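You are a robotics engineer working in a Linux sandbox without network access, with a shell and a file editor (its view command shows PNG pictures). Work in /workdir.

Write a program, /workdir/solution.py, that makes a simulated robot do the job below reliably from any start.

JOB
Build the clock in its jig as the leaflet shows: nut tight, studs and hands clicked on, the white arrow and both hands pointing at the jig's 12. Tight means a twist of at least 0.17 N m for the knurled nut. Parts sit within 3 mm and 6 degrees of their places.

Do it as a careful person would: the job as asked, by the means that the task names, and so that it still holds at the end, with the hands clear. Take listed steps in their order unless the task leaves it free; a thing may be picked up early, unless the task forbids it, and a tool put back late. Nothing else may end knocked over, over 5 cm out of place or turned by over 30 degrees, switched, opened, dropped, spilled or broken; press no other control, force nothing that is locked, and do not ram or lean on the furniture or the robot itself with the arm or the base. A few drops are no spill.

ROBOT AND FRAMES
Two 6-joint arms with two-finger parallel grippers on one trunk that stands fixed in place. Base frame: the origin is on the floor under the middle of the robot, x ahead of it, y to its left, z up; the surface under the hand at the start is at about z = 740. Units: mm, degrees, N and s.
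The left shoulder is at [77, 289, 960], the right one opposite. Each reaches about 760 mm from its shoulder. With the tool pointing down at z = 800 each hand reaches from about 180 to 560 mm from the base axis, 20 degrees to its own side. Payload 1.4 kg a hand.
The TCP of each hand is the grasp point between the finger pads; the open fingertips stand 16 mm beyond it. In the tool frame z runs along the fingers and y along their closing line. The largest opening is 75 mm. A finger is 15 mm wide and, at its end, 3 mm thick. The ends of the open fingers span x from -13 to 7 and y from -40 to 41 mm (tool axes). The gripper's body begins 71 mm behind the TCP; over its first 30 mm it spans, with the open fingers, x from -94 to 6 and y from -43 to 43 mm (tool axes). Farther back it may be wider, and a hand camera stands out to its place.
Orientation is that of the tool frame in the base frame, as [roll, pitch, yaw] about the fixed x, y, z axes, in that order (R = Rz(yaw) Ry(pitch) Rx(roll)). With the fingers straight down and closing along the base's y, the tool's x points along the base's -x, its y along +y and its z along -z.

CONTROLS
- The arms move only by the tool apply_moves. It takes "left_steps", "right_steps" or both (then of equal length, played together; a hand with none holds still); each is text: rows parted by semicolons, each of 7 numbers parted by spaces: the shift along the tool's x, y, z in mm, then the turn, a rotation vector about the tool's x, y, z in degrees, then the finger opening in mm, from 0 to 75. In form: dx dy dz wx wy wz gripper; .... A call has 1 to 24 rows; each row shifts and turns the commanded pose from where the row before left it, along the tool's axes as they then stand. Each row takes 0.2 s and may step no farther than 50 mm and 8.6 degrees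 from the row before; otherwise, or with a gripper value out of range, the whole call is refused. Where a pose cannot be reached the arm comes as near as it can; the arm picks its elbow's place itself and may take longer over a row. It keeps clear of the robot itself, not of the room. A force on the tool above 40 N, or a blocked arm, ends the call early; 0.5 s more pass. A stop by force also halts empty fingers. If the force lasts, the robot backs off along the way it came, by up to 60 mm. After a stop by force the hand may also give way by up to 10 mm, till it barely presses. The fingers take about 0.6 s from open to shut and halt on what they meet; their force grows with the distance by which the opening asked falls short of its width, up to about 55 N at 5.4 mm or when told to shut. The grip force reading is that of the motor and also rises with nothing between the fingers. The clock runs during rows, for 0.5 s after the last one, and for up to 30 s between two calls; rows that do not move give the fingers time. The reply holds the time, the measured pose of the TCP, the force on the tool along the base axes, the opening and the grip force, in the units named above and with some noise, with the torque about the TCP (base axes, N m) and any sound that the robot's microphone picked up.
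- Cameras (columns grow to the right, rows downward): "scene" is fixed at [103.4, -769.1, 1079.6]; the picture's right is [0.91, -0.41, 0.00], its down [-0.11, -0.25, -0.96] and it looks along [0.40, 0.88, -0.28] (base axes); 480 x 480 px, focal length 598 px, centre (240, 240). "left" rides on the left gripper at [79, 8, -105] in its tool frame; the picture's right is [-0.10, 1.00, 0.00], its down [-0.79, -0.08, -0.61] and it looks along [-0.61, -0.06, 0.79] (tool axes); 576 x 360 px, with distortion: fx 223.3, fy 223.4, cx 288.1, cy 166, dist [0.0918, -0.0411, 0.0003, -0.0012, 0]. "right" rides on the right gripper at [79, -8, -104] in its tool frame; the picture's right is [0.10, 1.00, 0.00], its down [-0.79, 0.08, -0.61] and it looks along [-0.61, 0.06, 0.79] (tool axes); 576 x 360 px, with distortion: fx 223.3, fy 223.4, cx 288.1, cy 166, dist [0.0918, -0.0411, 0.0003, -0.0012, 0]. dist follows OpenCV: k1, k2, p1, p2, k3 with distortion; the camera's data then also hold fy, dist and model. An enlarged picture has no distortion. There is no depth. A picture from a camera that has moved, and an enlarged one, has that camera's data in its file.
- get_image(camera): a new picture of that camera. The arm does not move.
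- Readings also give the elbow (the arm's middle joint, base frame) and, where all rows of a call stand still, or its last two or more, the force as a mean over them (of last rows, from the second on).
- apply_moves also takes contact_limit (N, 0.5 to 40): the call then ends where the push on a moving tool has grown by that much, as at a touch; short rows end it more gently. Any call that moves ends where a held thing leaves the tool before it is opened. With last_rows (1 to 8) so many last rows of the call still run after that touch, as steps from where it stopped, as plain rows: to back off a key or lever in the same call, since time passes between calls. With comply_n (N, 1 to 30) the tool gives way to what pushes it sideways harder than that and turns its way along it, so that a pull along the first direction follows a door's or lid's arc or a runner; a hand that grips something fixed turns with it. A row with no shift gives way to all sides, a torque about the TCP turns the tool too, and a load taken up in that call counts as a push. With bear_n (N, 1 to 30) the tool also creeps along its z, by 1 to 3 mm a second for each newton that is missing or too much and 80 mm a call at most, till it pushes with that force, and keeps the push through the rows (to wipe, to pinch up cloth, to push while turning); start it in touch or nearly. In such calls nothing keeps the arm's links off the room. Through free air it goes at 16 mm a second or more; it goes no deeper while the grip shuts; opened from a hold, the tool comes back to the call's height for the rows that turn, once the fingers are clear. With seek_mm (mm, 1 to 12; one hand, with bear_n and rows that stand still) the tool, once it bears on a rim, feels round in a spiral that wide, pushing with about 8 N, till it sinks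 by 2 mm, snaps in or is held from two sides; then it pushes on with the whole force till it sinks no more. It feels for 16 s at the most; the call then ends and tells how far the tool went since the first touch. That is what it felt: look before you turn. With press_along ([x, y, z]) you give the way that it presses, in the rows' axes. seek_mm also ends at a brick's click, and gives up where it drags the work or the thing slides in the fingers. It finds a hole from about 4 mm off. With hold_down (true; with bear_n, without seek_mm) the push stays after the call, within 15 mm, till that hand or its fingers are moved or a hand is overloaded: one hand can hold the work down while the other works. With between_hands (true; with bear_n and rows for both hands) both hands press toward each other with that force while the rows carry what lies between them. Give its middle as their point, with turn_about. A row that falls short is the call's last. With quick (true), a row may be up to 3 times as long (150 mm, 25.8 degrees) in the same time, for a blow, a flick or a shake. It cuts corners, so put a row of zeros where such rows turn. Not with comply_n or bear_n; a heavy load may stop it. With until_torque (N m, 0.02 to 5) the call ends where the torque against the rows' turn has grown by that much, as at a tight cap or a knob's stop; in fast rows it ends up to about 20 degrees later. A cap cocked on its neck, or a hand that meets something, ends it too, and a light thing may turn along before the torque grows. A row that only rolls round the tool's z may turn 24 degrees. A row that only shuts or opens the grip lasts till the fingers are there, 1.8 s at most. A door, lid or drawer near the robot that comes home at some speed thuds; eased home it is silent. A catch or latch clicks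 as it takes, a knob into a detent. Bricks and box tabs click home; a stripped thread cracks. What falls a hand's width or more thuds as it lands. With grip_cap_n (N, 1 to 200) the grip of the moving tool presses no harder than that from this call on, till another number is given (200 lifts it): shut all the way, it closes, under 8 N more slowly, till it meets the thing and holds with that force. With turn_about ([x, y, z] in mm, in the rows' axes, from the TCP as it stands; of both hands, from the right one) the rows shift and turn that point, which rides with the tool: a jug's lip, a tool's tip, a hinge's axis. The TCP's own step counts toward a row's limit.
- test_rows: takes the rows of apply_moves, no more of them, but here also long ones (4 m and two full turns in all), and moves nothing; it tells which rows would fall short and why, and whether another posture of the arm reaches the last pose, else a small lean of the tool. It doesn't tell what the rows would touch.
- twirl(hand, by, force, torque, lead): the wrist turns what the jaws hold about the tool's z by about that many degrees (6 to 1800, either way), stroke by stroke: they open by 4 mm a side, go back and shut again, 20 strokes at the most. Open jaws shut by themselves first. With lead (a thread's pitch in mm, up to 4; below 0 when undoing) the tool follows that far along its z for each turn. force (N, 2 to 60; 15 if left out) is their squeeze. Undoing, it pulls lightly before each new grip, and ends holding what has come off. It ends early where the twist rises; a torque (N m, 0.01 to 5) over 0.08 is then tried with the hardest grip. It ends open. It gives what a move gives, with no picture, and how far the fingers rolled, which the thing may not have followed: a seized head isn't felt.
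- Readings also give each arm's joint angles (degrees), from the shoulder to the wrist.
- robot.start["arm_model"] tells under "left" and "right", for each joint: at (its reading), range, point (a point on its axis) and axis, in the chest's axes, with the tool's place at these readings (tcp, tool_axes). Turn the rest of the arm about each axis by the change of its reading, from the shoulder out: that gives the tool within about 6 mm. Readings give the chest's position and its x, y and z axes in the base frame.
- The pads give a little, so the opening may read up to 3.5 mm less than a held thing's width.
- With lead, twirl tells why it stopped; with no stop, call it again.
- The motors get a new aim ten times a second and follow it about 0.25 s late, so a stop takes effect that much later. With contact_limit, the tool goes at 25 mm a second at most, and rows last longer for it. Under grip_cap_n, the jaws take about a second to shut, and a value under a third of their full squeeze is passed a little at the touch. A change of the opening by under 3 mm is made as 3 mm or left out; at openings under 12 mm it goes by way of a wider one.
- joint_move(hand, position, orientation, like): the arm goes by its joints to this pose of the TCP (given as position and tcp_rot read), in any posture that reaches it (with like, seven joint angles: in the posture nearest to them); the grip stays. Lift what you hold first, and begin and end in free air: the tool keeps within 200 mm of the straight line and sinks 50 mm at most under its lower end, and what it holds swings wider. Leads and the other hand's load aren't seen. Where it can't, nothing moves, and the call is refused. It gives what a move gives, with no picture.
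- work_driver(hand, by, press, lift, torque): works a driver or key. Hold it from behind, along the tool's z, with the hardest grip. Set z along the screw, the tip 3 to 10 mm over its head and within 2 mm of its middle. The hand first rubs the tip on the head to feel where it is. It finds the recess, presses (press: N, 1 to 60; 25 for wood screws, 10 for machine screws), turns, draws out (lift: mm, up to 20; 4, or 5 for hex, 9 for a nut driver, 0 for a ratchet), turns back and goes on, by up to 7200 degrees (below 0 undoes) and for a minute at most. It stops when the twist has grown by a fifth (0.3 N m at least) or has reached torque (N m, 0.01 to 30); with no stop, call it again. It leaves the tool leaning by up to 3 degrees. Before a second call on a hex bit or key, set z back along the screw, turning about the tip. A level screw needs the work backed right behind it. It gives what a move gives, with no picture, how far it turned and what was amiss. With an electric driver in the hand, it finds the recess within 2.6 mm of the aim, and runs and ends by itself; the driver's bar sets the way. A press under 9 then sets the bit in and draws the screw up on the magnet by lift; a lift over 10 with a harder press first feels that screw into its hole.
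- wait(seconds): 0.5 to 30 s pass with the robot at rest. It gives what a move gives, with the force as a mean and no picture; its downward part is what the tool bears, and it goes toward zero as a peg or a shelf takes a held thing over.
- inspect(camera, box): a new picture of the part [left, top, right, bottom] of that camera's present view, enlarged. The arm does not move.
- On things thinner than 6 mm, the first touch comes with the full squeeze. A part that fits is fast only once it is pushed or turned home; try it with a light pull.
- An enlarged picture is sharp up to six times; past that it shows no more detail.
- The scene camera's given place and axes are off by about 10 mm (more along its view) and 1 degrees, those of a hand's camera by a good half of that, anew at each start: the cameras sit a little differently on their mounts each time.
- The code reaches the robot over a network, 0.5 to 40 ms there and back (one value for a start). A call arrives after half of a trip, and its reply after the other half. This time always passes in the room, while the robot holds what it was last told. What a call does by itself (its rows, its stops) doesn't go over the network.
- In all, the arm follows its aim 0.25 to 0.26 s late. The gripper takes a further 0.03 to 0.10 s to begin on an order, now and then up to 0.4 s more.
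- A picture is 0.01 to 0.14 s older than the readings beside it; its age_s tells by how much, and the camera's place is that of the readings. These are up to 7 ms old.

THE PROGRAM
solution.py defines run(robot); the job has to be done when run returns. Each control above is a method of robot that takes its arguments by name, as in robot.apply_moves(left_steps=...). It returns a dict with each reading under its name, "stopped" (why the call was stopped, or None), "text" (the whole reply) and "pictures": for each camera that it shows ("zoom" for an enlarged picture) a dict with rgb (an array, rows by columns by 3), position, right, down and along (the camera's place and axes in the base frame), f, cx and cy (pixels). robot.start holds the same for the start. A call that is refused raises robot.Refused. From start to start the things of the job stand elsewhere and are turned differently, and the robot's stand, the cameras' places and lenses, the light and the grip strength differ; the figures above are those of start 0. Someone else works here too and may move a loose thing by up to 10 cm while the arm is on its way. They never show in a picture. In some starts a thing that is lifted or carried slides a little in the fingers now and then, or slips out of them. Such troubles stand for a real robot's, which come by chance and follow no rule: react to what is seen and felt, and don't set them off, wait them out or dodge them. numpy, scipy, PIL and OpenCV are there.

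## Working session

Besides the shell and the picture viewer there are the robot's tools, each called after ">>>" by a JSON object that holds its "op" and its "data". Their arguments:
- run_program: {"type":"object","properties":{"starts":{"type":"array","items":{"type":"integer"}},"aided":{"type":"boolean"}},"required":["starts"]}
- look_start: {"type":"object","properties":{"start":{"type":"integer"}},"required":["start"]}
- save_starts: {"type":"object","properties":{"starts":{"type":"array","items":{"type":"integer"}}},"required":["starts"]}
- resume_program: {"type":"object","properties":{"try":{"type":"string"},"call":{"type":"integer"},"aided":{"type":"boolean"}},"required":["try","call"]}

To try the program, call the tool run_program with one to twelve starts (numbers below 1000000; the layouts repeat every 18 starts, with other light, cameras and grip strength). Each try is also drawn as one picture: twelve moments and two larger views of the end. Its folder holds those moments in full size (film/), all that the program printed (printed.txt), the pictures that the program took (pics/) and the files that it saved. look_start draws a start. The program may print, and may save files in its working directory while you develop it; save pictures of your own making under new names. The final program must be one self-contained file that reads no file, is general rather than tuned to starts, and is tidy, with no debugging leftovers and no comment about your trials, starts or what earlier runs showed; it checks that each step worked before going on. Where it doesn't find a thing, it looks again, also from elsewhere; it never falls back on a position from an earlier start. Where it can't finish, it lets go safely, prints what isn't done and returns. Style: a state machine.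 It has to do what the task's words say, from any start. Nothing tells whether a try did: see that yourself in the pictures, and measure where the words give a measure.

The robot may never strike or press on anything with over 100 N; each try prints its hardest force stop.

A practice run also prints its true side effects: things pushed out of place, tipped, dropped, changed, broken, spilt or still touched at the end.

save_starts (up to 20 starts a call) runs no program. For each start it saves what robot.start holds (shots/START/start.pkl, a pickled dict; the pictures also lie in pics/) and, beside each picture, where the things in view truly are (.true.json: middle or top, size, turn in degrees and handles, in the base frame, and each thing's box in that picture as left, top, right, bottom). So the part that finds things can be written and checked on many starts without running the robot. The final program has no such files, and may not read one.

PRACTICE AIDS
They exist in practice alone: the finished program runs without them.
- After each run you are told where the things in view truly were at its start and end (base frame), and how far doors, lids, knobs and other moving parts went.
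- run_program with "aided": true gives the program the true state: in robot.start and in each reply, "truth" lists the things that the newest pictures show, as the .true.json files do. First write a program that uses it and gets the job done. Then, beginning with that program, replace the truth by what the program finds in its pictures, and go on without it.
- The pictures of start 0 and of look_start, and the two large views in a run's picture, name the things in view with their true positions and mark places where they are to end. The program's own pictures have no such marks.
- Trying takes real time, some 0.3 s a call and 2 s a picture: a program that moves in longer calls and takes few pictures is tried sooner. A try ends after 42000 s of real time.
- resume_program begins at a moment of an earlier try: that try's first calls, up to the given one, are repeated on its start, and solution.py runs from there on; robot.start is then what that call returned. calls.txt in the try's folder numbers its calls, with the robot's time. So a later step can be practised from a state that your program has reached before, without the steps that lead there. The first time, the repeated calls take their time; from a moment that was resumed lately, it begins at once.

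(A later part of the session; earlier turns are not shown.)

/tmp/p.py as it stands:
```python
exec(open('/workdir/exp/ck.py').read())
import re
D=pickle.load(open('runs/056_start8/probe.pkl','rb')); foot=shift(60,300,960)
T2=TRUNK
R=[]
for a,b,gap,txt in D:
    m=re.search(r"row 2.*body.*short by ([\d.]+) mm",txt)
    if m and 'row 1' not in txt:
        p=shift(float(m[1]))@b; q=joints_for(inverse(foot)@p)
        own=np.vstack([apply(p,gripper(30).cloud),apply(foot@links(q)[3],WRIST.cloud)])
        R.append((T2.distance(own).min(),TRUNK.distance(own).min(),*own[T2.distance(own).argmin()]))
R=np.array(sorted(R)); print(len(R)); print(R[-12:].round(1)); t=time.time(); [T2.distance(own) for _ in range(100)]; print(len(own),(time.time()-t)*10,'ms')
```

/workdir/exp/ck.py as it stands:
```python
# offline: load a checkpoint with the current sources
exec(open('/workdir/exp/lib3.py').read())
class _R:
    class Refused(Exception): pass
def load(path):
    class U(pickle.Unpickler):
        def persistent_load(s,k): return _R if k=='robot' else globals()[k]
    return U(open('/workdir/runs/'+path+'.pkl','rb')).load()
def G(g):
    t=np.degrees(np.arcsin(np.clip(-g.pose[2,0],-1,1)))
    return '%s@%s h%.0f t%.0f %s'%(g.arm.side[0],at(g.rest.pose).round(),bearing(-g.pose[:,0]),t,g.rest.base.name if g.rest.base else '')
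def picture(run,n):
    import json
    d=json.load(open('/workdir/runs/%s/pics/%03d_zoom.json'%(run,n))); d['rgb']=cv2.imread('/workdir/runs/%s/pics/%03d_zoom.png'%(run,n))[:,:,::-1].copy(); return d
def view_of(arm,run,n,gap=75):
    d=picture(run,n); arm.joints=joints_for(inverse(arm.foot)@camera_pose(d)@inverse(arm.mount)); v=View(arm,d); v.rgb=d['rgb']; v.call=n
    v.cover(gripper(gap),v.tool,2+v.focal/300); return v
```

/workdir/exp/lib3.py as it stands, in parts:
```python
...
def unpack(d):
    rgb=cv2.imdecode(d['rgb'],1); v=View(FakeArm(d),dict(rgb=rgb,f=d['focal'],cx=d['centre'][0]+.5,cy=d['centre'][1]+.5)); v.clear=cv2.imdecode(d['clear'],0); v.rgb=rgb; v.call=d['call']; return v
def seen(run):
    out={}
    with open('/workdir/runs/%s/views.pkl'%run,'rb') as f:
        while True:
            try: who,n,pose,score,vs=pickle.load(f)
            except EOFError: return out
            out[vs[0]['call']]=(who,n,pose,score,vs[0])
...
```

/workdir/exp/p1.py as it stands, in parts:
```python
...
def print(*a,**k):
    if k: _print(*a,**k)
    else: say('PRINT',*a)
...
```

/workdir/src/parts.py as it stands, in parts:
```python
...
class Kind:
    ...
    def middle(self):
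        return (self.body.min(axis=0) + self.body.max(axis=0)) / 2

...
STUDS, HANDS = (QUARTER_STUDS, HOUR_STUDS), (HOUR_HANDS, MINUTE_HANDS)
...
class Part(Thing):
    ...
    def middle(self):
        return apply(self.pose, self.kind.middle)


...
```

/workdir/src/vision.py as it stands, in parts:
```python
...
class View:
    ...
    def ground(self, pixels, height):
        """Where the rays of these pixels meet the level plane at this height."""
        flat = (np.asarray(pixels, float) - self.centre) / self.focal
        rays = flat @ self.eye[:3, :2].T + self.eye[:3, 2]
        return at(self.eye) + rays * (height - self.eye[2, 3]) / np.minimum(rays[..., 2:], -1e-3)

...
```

View /workdir/view/a.png

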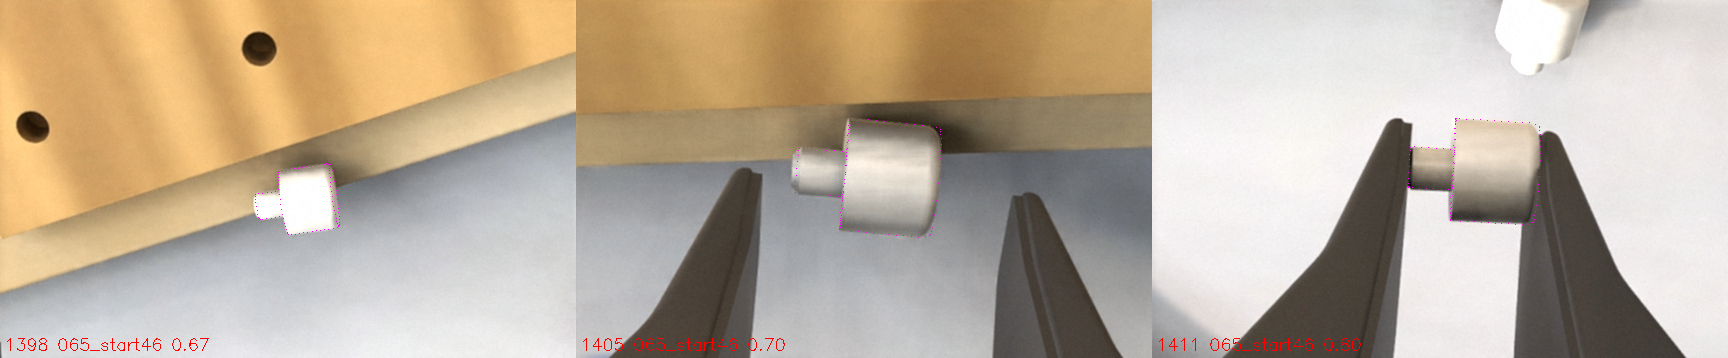

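```bash
cd /workdir && ls runs/065_start46 | grep ck_ | tr '\n' ' '; cat > exp/x2.py <<'EOF'
exec(open('/workdir/exp/ck.py').read())
for n in sys.argv[2:]:
  j=load(sys.argv[1]+'/ck_'+n); print(n,[ (p.name[0],*p.middle().round().astype(int).tolist()) for p in j.cell.things if isinstance(p,Part) and not p.seated and p.kind in STUDS])
EOF
python3 exp/x2.py 065_start46 $(ls runs/065_start46 | grep ck_ | sed 's/ck_//; s/.pkl//' | sort -n | sed -n '3p;13,21p'); grep -n "LEG" runs/065_start46/log.txt | cut -c1-120 | tr -s ' '| sed -n 6,30p; python3 - <<'EOF'
exec(open('/workdir/exp/lib3.py').read())
v=unpack(seen('065_start46')[1411][4]); print(v.ground([385,25],746))
EOF
```

```text
ck_0.pkl ck_1036.pkl ck_1069.pkl ck_1105.pkl ck_1136.pkl ck_1231.pkl ck_1293.pkl ck_1362.pkl ck_1486.pkl ck_1636.pkl ck_1810.pkl ck_1950.pkl ck_2158.pkl ck_318.pkl ck_375.pkl ck_427.pkl ck_472.pkl ck_533.pkl ck_604.pkl ck_659.pkl ck_728.pkl ck_829.pkl ck_877.pkl ck_90.pkl ck_911.pkl ck_966.pkl 318 [('h', 450, -151, 762), ('h', 483, -118, 756), ('q', 477, -75, 759), ('h', 405, -63, 762), ('h', 334, -100, 755), ('q', 345, 74, 750), ('h', 405, -152, 762), ('h', 306, -64, 746)]
911 [('h', 450, -151, 762), ('h', 483, -118, 756), ('h', 405, -63, 762), ('h', 334, -100, 755), ('h', 405, -152, 762), ('h', 306, -64, 746)]
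966 [('h', 450, -151, 762), ('h', 483, -118, 756), ('h', 405, -63, 762), ('h', 334, -100, 755), ('h', 405, -152, 762), ('h', 306, -64, 746)]
1036 [('h', 450, -151, 762), ('h', 483, -118, 756), ('h', 405, -63, 762), ('h', 334, -100, 755), ('h', 405, -152, 762), ('h', 306, -64, 746)]
1069 [('h', 450, -151, 762), ('h', 483, -118, 756), ('h', 334, -100, 755), ('h', 405, -152, 762), ('h', 306, -64, 746)]
1105 [('h', 483, -118, 756), ('h', 334, -100, 755), ('h', 405, -152, 762), ('h', 306, -64, 746)]
1136 [('h', 483, -118, 756), ('h', 334, -100, 755), ('h', 306, -64, 746)]
1231 [('h', 483, -118, 756), ('h', 306, -64, 746)]
1293 [('h', 306, -64, 746)]
1362 []
214: 561 698 LEG washer l0 l@[393. 50. 747.] h-20 t15 > l@[565. 192. 788.] h-12 t15 face
227: 577 722 LEG washer l0 l@[397. 49. 740.] h-30 t15 > l@[565. 192. 788.] h28 t15 face
254: 610 785 LEG nut l0 r@[ 596. -105. 749.] h20 t25 > r@[500. 45. 740.] h40 t25 
269: 635 836 LEG nut l0 l@[502. 48. 740.] h-38 t15 > l@[564. 192. 796.] h28 t15 face
407: 833 1263 LEG quarter stud l0 l@[346. 73. 745.] h-39 t10 > l@[559. 275. 788.] h-2 t10 face
447: 880 1343 LEG quarter stud l0 l@[478. -76. 754.] h-38 t25 > l@[480. 182. 788.] h-12 t25 face
480: 937 1426 LEG quarter stud l0 l@[ 362. -153. 757.] h-51 t25 > l@[575. 111. 788.] h-21 t25 face
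513:1011 1520 LEG quarter stud l0 l@[ 406. -108. 757.] h-48 t30 > l@[646. 206. 788.] h-12 t30 face
541:1039 1571 LEG hour stud l0 l@[406. -63. 757.] h-48 t10 > l@[512. 261. 788.] h-2 t10 face
573:1072 1629 LEG hour stud l0 l@[ 450. -152. 757.] h-42 t30 > l@[628. 245. 788.] h-2 t30 face
605:1108 1697 LEG hour stud l0 l@[ 407. -153. 757.] h-49 t25 > l@[531. 116. 788.] h-21 t25 face
637:1139 1751 LEG hour stud l90 l@[333. -96. 755.] h-5 t15 > l@[365. 45. 746.] h-60 t15 
656:1167 1802 LEG hour stud l90 r@[361. 42. 745.] h84 t40 > r@[362. -64. 757.] h120 t-40 tray
690:1204 1867 LEG hour stud l0 l@[362. -63. 757.] h-49 t10 > l@[484. 224. 788.] h-11 t10 face
721:1234 1916 LEG hour stud l90 l@[ 489. -118. 755.] h-6 t50 > l@[497. 142. 788.] h-111 t-40 face
781:1299 2040 LEG hour stud l90 r@[309. -61. 747.] h53 t45 > r@[ 363. -154. 757.] h90 t-35 tray
815:1338 2110 LEG hour stud l0 l@[ 363. -152. 757.] h-53 t20 > l@[594. 272. 788.] h-1 t20 face
844:1376 2172 LEG hour stud l90 l@[415. 11. 746.] h-90 t45 > l@[365. 195. 746.] h-20 t40 
859:1398 2269 LEG hour stud l90 r@[411. 9. 755.] h81 t10 > r@[365. 45. 746.] h60 t10 
876:1422 2316 LEG hour stud l90 l@[364. 46. 747.] h-31 t45 > l@[362. -22. 757.] h-130 t-35 tray
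915:1462 2387 LEG hour stud l0 l@[362. -20. 757.] h-41 t30 > l@[615. 129. 788.] h-11 t30 face
[355.87  61.58 746.  ]
```

```bash
cd /workdir && ls && wc -l src/*.py && cat build.sh
```

```text
__pycache__
build.sh
exp
last.sh
lg.sh
mont.py
old
pics
runs
shots
sm.sh
solution.py
src
start0
view
   288 src/arm.py
    51 src/calib.py
   234 src/cell.py
    74 src/dev.py
   261 src/face.py
   122 src/geo.py
   363 src/grip.py
   192 src/job.py
    54 src/kin.py
   101 src/models.py
   199 src/parts.py
   156 src/plan.py
    96 src/solid.py
   219 src/vision.py
  2410 total
#!/bin/bash
# build.sh final | build.sh exp/file.py [checkpoint]
cd /workdir
for p in $(cat src/ORDER); do cat src/$p.py; done > solution.py
if [ "$1" != final ]; then cat src/dev.py >> solution.py; echo "RESUME='${2:+/workdir/$2}'" >> solution.py; cat exp/h.py $1 >> solution.py; fi
python3 -m py_compile solution.py && (python3 -m pyflakes solution.py 2>/dev/null; wc -l solution.py)
```

```bash
cd /workdir && cat src/cell.py src/parts.py
```

```text
# ---------------------------------------------------------------- the table and what stands on it

CARRY = TABLE + 105         # above everything that stands on the table

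Landmark = collections.namedtuple('Landmark', 'shape height yaws')
LANDMARKS = {
    'tray': Landmark(TRAY, 0, range(-28, 29, 4)),
    'jig': Landmark(JIG, 0, range(0, 360, 6)),
    'face': Landmark(FACE, STAND_TOP, range(0, 30, 5)),
    'stand': Landmark(STAND, 0, range(-90, 90, 4)),
    'leaflet': Landmark(LEAFLET, 0, range(-24, 25, 3)),
}


class Displaced(Trouble):
    """A big thing is not where it was last seen."""


class Thing:
    """Something on the table, where it was last seen, and what is mounted on it."""

    def __init__(self, name, shape, pose):
        self.name, self.shape, self.pose, self.mounted = name, shape, pose, []
        self.score = 1.0        # how well it was made out

    def move(self, pose):
        for thing in self.mounted:
            thing.move(pose @ inverse(self.pose) @ thing.pose)
        self.pose = pose

    def distance(self, points):
        return self.shape.distance(apply(inverse(self.pose), points))

    def studs(self):
        return [thing for thing in self.mounted if thing.shape in (QUARTER_STUD, HOUR_STUD)]

    def figure(self):
        """Its shape together with the studs on it, as they hide its holes."""
        studs = [(round(stud.shape.corners[0, 0]), *at(inverse(self.pose) @ stud.pose)[:2].round(1))
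                 for stud in self.studs()]
        return studded_face(*studs) if studs else self.shape


class Cell:
    """Both arms and the things between which they move."""

    def __init__(self, robot):
        self.left, self.right = self.arms = [Arm(robot, side) for side in ('left', 'right')]
        self.calibration = Calibration(self.arms)
        self.things = []
        self.tray = self.jig = self.face = self.stand = self.leaflet = None

    def snaps(self):
        return sum(arm.snaps for arm in self.arms)

    def nearer(self, point):
        return self.left if point[1] > 20 else self.right

    def support(self, points):
        """The height of the top on which a loose part would lie at each point."""
        heights = np.full(len(points), TABLE)
        for thing in (self.tray, self.jig, self.face, self.stand):
            local = apply(inverse(thing.pose), points)
            for solid in thing.shape.solids:
                local[:, 2] = top = solid.corners[-1, 2]
                heights = np.maximum(heights, (solid.distance(local) < 0.01) * (thing.pose[2, 3] + top))
        return heights

    def clearance(self, shape, pose, but=()):
        """The least distance between this shape and anything else."""
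        points = apply(pose, shape.cloud)
        least = points[:, 2].min() - TABLE
        for thing in self.things:
            near = np.linalg.norm(points - apply(thing.pose, thing.shape.middle), axis=1) < thing.shape.radius + 30
            if near.any() and thing not in but:
                inside = shape.distance(apply(inverse(pose) @ thing.pose, thing.shape.cloud)).min()
                least = min(least, min(inside, thing.distance(points[near]).min()) - 15 * (thing is self.leaflet))
        return least

    def clear(self, arm, joints, gap, margin, but=()):
        """Whether the arm at these joints has that much room round the gripper."""
        return (arm.trunk_room(joints, gap) > 7 and arm.outward * joints[0] > -72
                and self.clearance(gripper(round(gap)), arm.pose(joints), [*but, arm.load]) >= margin
                and self.clearance(WRIST, arm.true_foot() @ links(joints + arm.errors[:6])[3]) >= 12)

    def free(self, arm, pose, gap, margin, but=()):
        joints = arm.solve(pose)
        return room(joints) >= 0 and self.clear(arm, joints, gap, margin, but)

    def take_to(self, arm, pose, floor=CARRY):
        for tuck in (0, 0.3, 0.6, 1):
            path = arm.way(pose, floor, tuck)
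            if all(self.clear(arm, joints, arm.gap, 8) for joints in path[1:-2]):
                break
        arm.travel(self.lowered(arm, path) if arm.load else path)

    def lowered(self, arm, path):
        """The path brought down near what lies below it, so that a part that slips out does not fall far."""
        held, poses = inverse(arm.pose()) @ arm.load.pose, [arm.pose(joints) for joints in path]

        def roomy(pose):
            return self.free(arm, pose, arm.gap, 30) and self.clearance(arm.load.shape, pose @ held, [arm.load]) >= 25

        drops = np.array([10 * len(list(itertools.takewhile(roomy, (raised(pose, -d) for d in range(10, 121, 10)))))
                          for pose in poses])
        drops = np.min([drops, np.roll(drops, 1), np.roll(drops, -1)], axis=0)
        return path[:1] + [arm.solve(raised(pose, -drop)) for pose, drop in zip(poses, drops)][1:-2] + path[-2:]

    def park(self, arm):
        rest = shift(230, 470 * arm.outward, 990) @ pointing(45 * arm.outward, 0)
        if np.linalg.norm(at(arm.pose()) - at(rest)) > 60:
            self.take_to(arm, rest, CARRY + 20)

    def go(self, arm, pose, floor=CARRY):
        """Takes this arm to the pose, once the other one is out of its way."""
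        self.park(self.right if arm is self.left else self.left)
        self.take_to(arm, pose, floor)

    def viewpoint(self, arm, point, distance, turn=0, tilt=0, roll=0):
        """A pose in which the camera faces the point, as nearly as it can from the given side."""
        straight, nearer = bearing(point - at(arm.foot)), np.array([[max(point[0] - 80, 148), *point[1:]]])
        changes = itertools.product(range(-120, 121, 15), range(-55, 51, 5), range(0, 241, 40))
        for more_turn, more_tilt, farther in sorted(changes, key=lambda c: abs(c[0]) / 2 + abs(c[1]) + c[2] / 4):
            axes = pointing(straight + turn + more_turn, tilt + more_tilt) @ rx(roll)
            pose = shift(*point) @ axes @ shift(*(np.array([0.4, 0, -0.92]) * (distance + farther) - at(arm.mount)))
            if (pose[2, 3] > CARRY and room(arm.solve_roughly(pose)) > 0
                    and not TRUNK.hides(nearer, at(pose @ arm.mount)).any() and self.free(arm, pose, OPEN, 20)):
                return pose
        raise Trouble(f'the {arm.side} camera has no view of {np.round(point)}')

    def face_toward(self, arm, point, *side):
        arm.opening = OPEN
        self.go(arm, self.viewpoint(arm, point, *side))

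    def look(self, arm, shape, pose, margin, but=None):
        """A picture of this shape's place that knows which other things stand in front of it."""
        view = arm.look(apply(pose, shape.middle), 2 * (shape.radius + margin))
        others = [thing for thing in self.things if not but or thing not in (but, *but.studs())]
        for thing in others + [Thing('trunk', TRUNK, shift(8))]:
            local = inverse(thing.pose)
            points, eye = apply(local @ pose, shape.cloud), apply(local, at(view.eye))
            view.screens += [(solid, thing.pose) for solid in thing.shape.solids if solid.hides(points, eye, 0.6).any()]
        return view

    def refit(self, arm, thing, radius=8, yaws=(0,)):
        """Where a big thing stands as this arm sees it now, which cancels what is left of its errors."""
        view = self.look(arm, thing.shape, thing.pose, radius - 0.1 * thing.shape.radius, thing)
        match = locate(view, thing.figure(), [thing.pose @ rz(yaw) for yaw in yaws], radius, [4, 4, 3, 1, 1, 2], 2)
        if match.score < 0.42 or match.seen < 0.2:
            raise Displaced(f'the {thing.name} is not where it was')
        thing.move(level(match.pose, thing.pose[2, 3]))
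        return match.pose


# ---------------------------------------------------------------- survey

def sight_fingers(cell, arm):
    """Finds how the camera sits on its mount from a picture of the open fingers."""
    arm.opening = OPEN
    for x, y in ((330, 330), (380, 150), (300, 430)):
        cell.go(arm, shift(x, y * arm.outward, CARRY + 50) @ pointing(0, 0))
        view = arm.look(apply(arm.pose(), [7, 0, 0]), 85, masked=False)
        guesses = [shift(*view.eye[:3, 2] * depth) @ view.tool for depth in range(-27, 28, 3)]
        match = locate(view, OPEN_FINGERS, guesses, 20, ERROR_SPREAD[6:12], slide=view.eye)
        if match.score > 0.7:
            return cell.calibration.add(view, None, match)
    raise Trouble(f'the {arm.side} camera does not make out its fingers')


def discover(cell, arm, name, near, but=None):
    """Looks over the table, from one place after another, till the landmark shows."""
    shape, height, yaws = LANDMARKS[name]
    wide = shape in (LEAFLET, STAND)
    spread = [20, 20, 3, 0.5, 0.5, 5] if wide else [20, 20, 15, 4, 4, 5]
    for x, y, turn in ((0, 0, 0), (-60, -130, 20), (-60, 130, -20), (90, 0, 50), (0, -300, 0), (0, 300, 0)):
        spot = shift(near[0] + x, near[1] + y, TABLE + height)
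        cell.face_toward(arm, at(spot), 430, turn, 20 * (shape is LEAFLET))
        view = cell.look(arm, shape, spot, 1000, but)
        match = locate(view, shape, [spot @ rz(yaw) for yaw in yaws], 200, spread, 10)
        view = cell.look(arm, shape, match.pose, 10, but)
        match = best_of(fit(view, shape, match.pose @ rz(yaw), spread, (12, 10, 8, 6, 4, 3, 2, 2))
                        for yaw in range(0, 360, 90 if shape is JIG else 360))
        if match.score > (0.45 if shape is LEAFLET else 0.55) and match.seen > (0.28 if wide or but else 0.6):
            return view, match
    raise Trouble(f'the {name} is nowhere to be seen')


def add_landmark(cell, arm, name, near):
    view, match = discover(cell, arm, name, near)
    thing = Thing(name, LANDMARKS[name].shape, level(match.pose, TABLE + LANDMARKS[name].height))
    cell.things.append(thing)
    if thing.shape not in (LEAFLET, STAND):
        cell.calibration.add(view, thing, match)
    return thing


def sight(cell, arm, thing, *sides):
    """More pictures of a landmark, to calibrate the arm by; each side is distance, turn, tilt and roll."""
    for side in sides:
        middle = apply(thing.pose, thing.shape.middle / 2)
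        cell.face_toward(arm, middle, *side)
        view = arm.look(middle, 250)
        match = locate(view, thing.shape, [thing.pose @ rz(yaw) for yaw in (0, -4, -2, 2, 4)], 45, [10, 10, 10, 3, 3, 3])
        match = fit(view, thing.shape, match.pose, [10, 10, 10, 3, 3, 3])
        if match.score > 0.55 and match.seen > 0.5:
            cell.calibration.add(view, thing, match)


def survey(cell):
    """Finds the landmarks, working outward from the jig, and calibrates both arms on them."""
    left, right = cell.arms
    cell.things, cell.calibration = [], Calibration(cell.arms)
    for arm in cell.arms:
        arm.anchor()
    sight_fingers(cell, left)
    cell.jig = add_landmark(cell, left, 'jig', at(left.foot) + [440, -110, 0])
    sight(cell, left, cell.jig, (330, 40, 10))
    cell.face = add_landmark(cell, left, 'face', at(cell.jig.pose) + [-40, 320, 0])
    cell.leaflet = add_landmark(cell, left, 'leaflet', at(cell.jig.pose) + [200, 0, 0])
    sight(cell, left, cell.face, (230, 80, 0, 10), (280, -30, -15, -10), (220, -70, 25))
    cell.stand = add_landmark(cell, left, 'stand', at(cell.face.pose))
    sight(cell, left, cell.jig, (230, -90, 5, 10), (220, -20, 30, -10), (300, 10, -15), (230, 90, 15))
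    cell.tray = add_landmark(cell, left, 'tray', at(cell.jig.pose) + [-100, -280, 0])
    sight(cell, left, cell.tray, (240, 60, 10), (240, -50, 20))
    sight_fingers(cell, right)
    view, match = discover(cell, right, 'tray', at(cell.tray.pose), cell.tray)
    cell.calibration.add(view, cell.tray, match)
    sight(cell, right, cell.tray, (300, 50, 10), (230, 100, 5, 10), (260, 20, -20, -10), (220, -30, 25), (230, -95, 10))
    sight(cell, right, cell.jig, (260, -40, 20), (260, 40, 20))
    for arm in cell.arms:
        if cell.calibration.agreeing(arm) < 6:
            raise Trouble(f'the pictures of the {arm.side} camera do not agree')


# ---------------------------------------------------------------- loose parts

@dataclasses.dataclass(eq=False)
class Kind:
    name: str
    shape: Shape
    colour: tuple           # in Lab
    width: float            # between the fingers
    low: float              # height of the fingertips above its underside
    squeeze: float
    entry: float            # how far above its seat it first meets the hole or the shaft
    home: float             # how far above its seat it is surely in
    proud: float            # how far above its seat it may be left
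    count: int = 1
    leans: tuple = (0,)     # the ways in which it can lie
    pointed: bool = False   # it has a 12 of its own
    snaps: bool = False
    plain: float = 1.0      # how well its outline shows on the dark movement

    @property
    def body(self):
        return self.shape.solids[0].corners

    @property
    def middle(self):
        return (self.body.min(axis=0) + self.body.max(axis=0)) / 2

    @property
    def foot(self):
        return self.shape.corners[:, 2].min() * UP

    @property
    def slides(self):
        """Whether it slides down the shaft by itself."""
        return not (self.snaps or self.pointed)

    @property
    def opening(self):
        return self.width + 14

    def stances(self):
        """Its poses on a flat top, with the middle of its body over the origin."""
        poses = [rz(yaw) @ ry(lean) @ shift(*-self.middle) for lean in self.leans
                 for yaw in range(0, 360, 8 if self.pointed else 20 if lean % 180 else 360)]
        return [raised(pose, -lowest(pose, self.shape.corners)) for pose in poses]

    def stance(self, pose):
        """The yaw and the lean of a part, taken as one of its ways of lying if that is near."""
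        lean = min(self.leans, key=lambda lean: abs(lean - lean_of(pose)))
        if abs(lean - lean_of(pose)) > 12 and not self.pointed:
            lean = 5 * round(lean_of(pose) / 5)
        return bearing(pose[:, 2]) if lean % 180 else bearing(pose[:, 1]) - 90, lean

    def lying(self, pose, yaw, lean):
        """The pose with this yaw and lean that keeps the middle of the body where it is."""
        return shift(*apply(pose, self.middle)) @ rz(yaw) @ ry(lean) @ shift(*-self.middle)

    def merit(self, match):
        return match.evidence * match.score * (0.75 if self.stance(match.pose)[1] % 90 else 1)

    def is_home(self, step):
        return step is not None and step[2] < self.proud and np.hypot(*step[3:5]) < 3.5

    def has_colour(self, tint, leeway=1.0):
        chroma, wanted = np.hypot(*tint[1:]), np.hypot(*self.colour[1:])
        if wanted < 20:
            return chroma < 17 * leeway and abs(tint[0] - self.colour[0]) < 50 * leeway
        return chroma > 0.45 * wanted / leeway and abs(bearing(tint[1:]) - bearing(self.colour[1:])) < 22 * leeway


WHITE, BRASS = (100, 0, 2), (80, 0, 54)
MOVEMENTS = Kind('movement', MOVEMENT, (15, 0, -2), 8, 23, 50, NEST_TOP - PLATE_TOP, 4.5, 3, pointed=True)
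GASKETS = Kind('gasket', GASKET, (50, 0, -8), 26.5, -3, 18, 40, 16, 3, plain=0.75)
WASHERS = Kind('washer', WASHER, BRASS, 24, -3.5, 20, 30, 8, 3)
NUTS = Kind('nut', NUT, WHITE, 21.5, 2.5, 40, 22, 3, 6.5, leans=(0, 90))
QUARTER_STUDS = Kind('quarter stud', QUARTER_STUD, BRASS, 16, 3, 40, PEG, 3.5, 0.7, 4, (0, 40, 90, 180), snaps=True)
HOUR_STUDS = Kind('hour stud', HOUR_STUD, WHITE, 12, 3, 40, PEG, 3.5, 0.7, 8, (0, 50, 90, 180), snaps=True)
HOUR_HANDS = Kind('hour hand', HOUR_HAND, (68, 30, 46), 15, 3, 40, 16, 5, 0.7, pointed=True, snaps=True)
MINUTE_HANDS = Kind('minute hand', MINUTE_HAND, (92, -22, 68), 15, 3, 40, 7, 4.5, 0.7, pointed=True, snaps=True)
STUDS, HANDS = (QUARTER_STUDS, HOUR_STUDS), (HOUR_HANDS, MINUTE_HANDS)
KINDS = (MOVEMENTS, *HANDS, GASKETS, WASHERS, NUTS, *STUDS)


class Part(Thing):
    def __init__(self, kind, match):
        super().__init__(kind.name, kind.shape, match.pose)
        self.kind, self.score = kind, match.score
        self.seated = self.balked = False

    def middle(self):
        return apply(self.pose, self.kind.middle)


class Finder:
    """Finds the loose parts, and tells how each one lies."""

    def __init__(self, cell):
        self.cell = cell
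        self.sides = collections.deque([(0, -10), (50, 5), (-50, 5)])

    def parts(self, kind):
        return [thing for thing in self.cell.things if thing.shape is kind.shape]

    def guesses(self, kind, spot):
        cell = self.cell
        poses = [shift(*spot[:2], cell.support([spot])[0]) @ stance for stance in kind.stances()]
        holes = [cell.tray.pose @ hole for hole in RACK_HOLES] + [cell.face.pose @ hole for hole in FACE_HOLES]
        for hole in holes:
            if kind in STUDS and apart(at(hole), spot) < 9:
                poses[0] = shift(*spot[:2], hole[2, 3])
        return poses

    def recognise(self, arm, kind, spot, radius, part=None):
        """The best fit of a part of this kind near the spot, if it is good enough."""
        guesses = ([part.pose] if part else []) + self.guesses(kind, spot)
        view = self.cell.look(arm, kind.shape, guesses[0], radius + 8 + 30 * kind.pointed, part)
        spread = [4, 4, 5, 8, 8, 6] if kind is MOVEMENTS else [4, 4, 1, 0.3, 0.3, 6]
        step = max(1.1, radius / 13)
        starts = scan(view, kind.shape, guesses, radius, step, 5, SAME)
        for guess in (*guesses[:2], guesses[-1]):
            starts += scan(view, kind.shape, [guess], radius, step, 1, SAME)
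        match = max((fit(view, kind.shape, start, spread) for start in starts + guesses[:1]), key=kind.merit)
        if kind is not MOVEMENTS and 0.3 < match.score < 0.75:
            match = max(match, *self.slanted(view, kind, match.pose), key=kind.merit)
        if kind is MOVEMENTS:
            pose = fit(view, kind.shape, match.pose, spread, (20, 15, 10, 7, 5, 3)).pose
            match = fit(view, kind.shape, view.facing(pose, LETTERING, 90, 0.25, SPINDLE)[0], spread)
        return match if self.credible(view, kind, match, 0.4 if part else 0.7) else None

    @staticmethod
    def slanted(view, kind, pose):
        """Fits near this pose at any slant, as the part may be propped up on something."""
        leans = [] if kind.pointed else range(20, min(max(kind.leans) + 50, 180), 20)
        guesses = [pose] + [kind.lying(pose, yaw, lean) for lean in leans for yaw in range(0, 360, 20)]
        for start in [pose] + scan(view, kind.shape, guesses, 4, 0.8, 4, SAME):
            free = fit(view, kind.shape, start, [4, 4, 2, 25, 25, 10], (10, 10, 7, 7, 5, 3)).pose
            yield fit(view, kind.shape, kind.lying(free, *kind.stance(free)), [4, 4, 1, 0.3, 0.3, 6])

    @staticmethod
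    def credible(view, kind, match, seen):
        odd = 0.12 * (kind.stance(match.pose)[1] % 90 > 0)
        return (match.score > (0.57 if kind.pointed else 0.47) + odd and match.weakest > 0.28 + odd and match.seen > seen
                and kind.has_colour(view.tint(apply(match.pose, kind.body))))

    def rivals(self, point, margin):
        """The things that are thought to take up this point."""
        return [thing for thing in self.cell.things
                if thing.distance([point])[0] < (margin if isinstance(thing, Part) else -1)]

    def add(self, arm, kind, spot):
        """Notes a part that is made out near the spot, in place of what was made out there less well."""
        cell = self.cell
        match = self.recognise(arm, kind, spot, 4 + 0.7 * kind.shape.radius)
        if match and np.ptp(cell.support([spot, Part(kind, match).middle()])) > 2:
            match = max(match, self.recognise(arm, kind, Part(kind, match).middle(), 10) or match, key=kind.merit)
        if match:
            rivals = self.rivals(Part(kind, match).middle(), 3)
            if all(rival.score < match.score for rival in rivals):
                cell.things = [thing for thing in cell.things if thing not in rivals] + [Part(kind, match)]

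    def examine(self, arm, part):
        """Looks closely where the part was last seen, steeply if it lay on its side; forgets it if it is gone."""
        for turn, tilt in ((0, -10 if part.kind.stance(part.pose)[1] % 180 else 10), (50 * arm.outward, 15)):
            self.cell.face_toward(arm, part.middle(), 210, turn + self.sides[0][0] / 2, tilt)
            if match := self.recognise(arm, part.kind, part.middle(), 18, part):
                part.pose = match.pose
                break
        if not match or sum(apart(other.middle(), part.middle()) < 8 for other in self.parts(part.kind)) > 1:
            self.cell.things.remove(part)
        return part in self.cell.things

    def comb(self, arm, point, kinds):
        """Takes a closer look at each spot round the point that has the colour of a missing part."""
        view = arm.look(point, 250)
        view.cover(LEAFLET, self.cell.leaflet.pose, 8)
        for kind in kinds:
            size, height = np.ptp(kind.body[:, 0]) / 2, kind.middle[2] + 3
            for pixel in view.blobs(kind.colour, (size + 2) * view.scale(point))[:16]:
                ray = np.array([view.ground(pixel, TABLE + height + rise) for rise in range(50, -1, -1)])
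                spot = ray[np.argmax(self.cell.support(ray) > ray[:, 2] - height - 0.5)]
                if (len(self.parts(kind)) < kind.count + 2 * (kind in STUDS) and spot[0] > 130
                        and all(rival.score < 0.6 and rival.shape is not kind.shape for rival in self.rivals(spot, 4))
                        and kind.has_colour(view.tint(spot + circle(0.7 * size, 0)), 1.15)):
                    self.add(arm, kind, spot)

    def search(self, kinds, near, enough, most=30):
        """Combs the table patch by patch, outward from the given point, till there are enough parts."""
        cell, (turn, tilt) = self.cell, self.sides[0]
        self.sides.rotate()
        patches = [apply(cell.tray.pose, [x, y, 0]) for x in (-45, 160) for y in range(-180, 800, 200)]
        patches += [apply(cell.tray.pose, [310, y, 0]) for y in (-180, 20)]
        patches = [[*near[:2], TABLE]] + [patch for patch in patches if apart(patch, near) > 50]
        for point in np.array(sorted(patches, key=lambda patch: apart(patch, near))[:most]):
            if not enough():
                arm = cell.nearer(point)
                cell.face_toward(arm, point, 330, turn - bearing(point - at(arm.foot)) / 2, tilt)
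                self.comb(arm, point, kinds)
```

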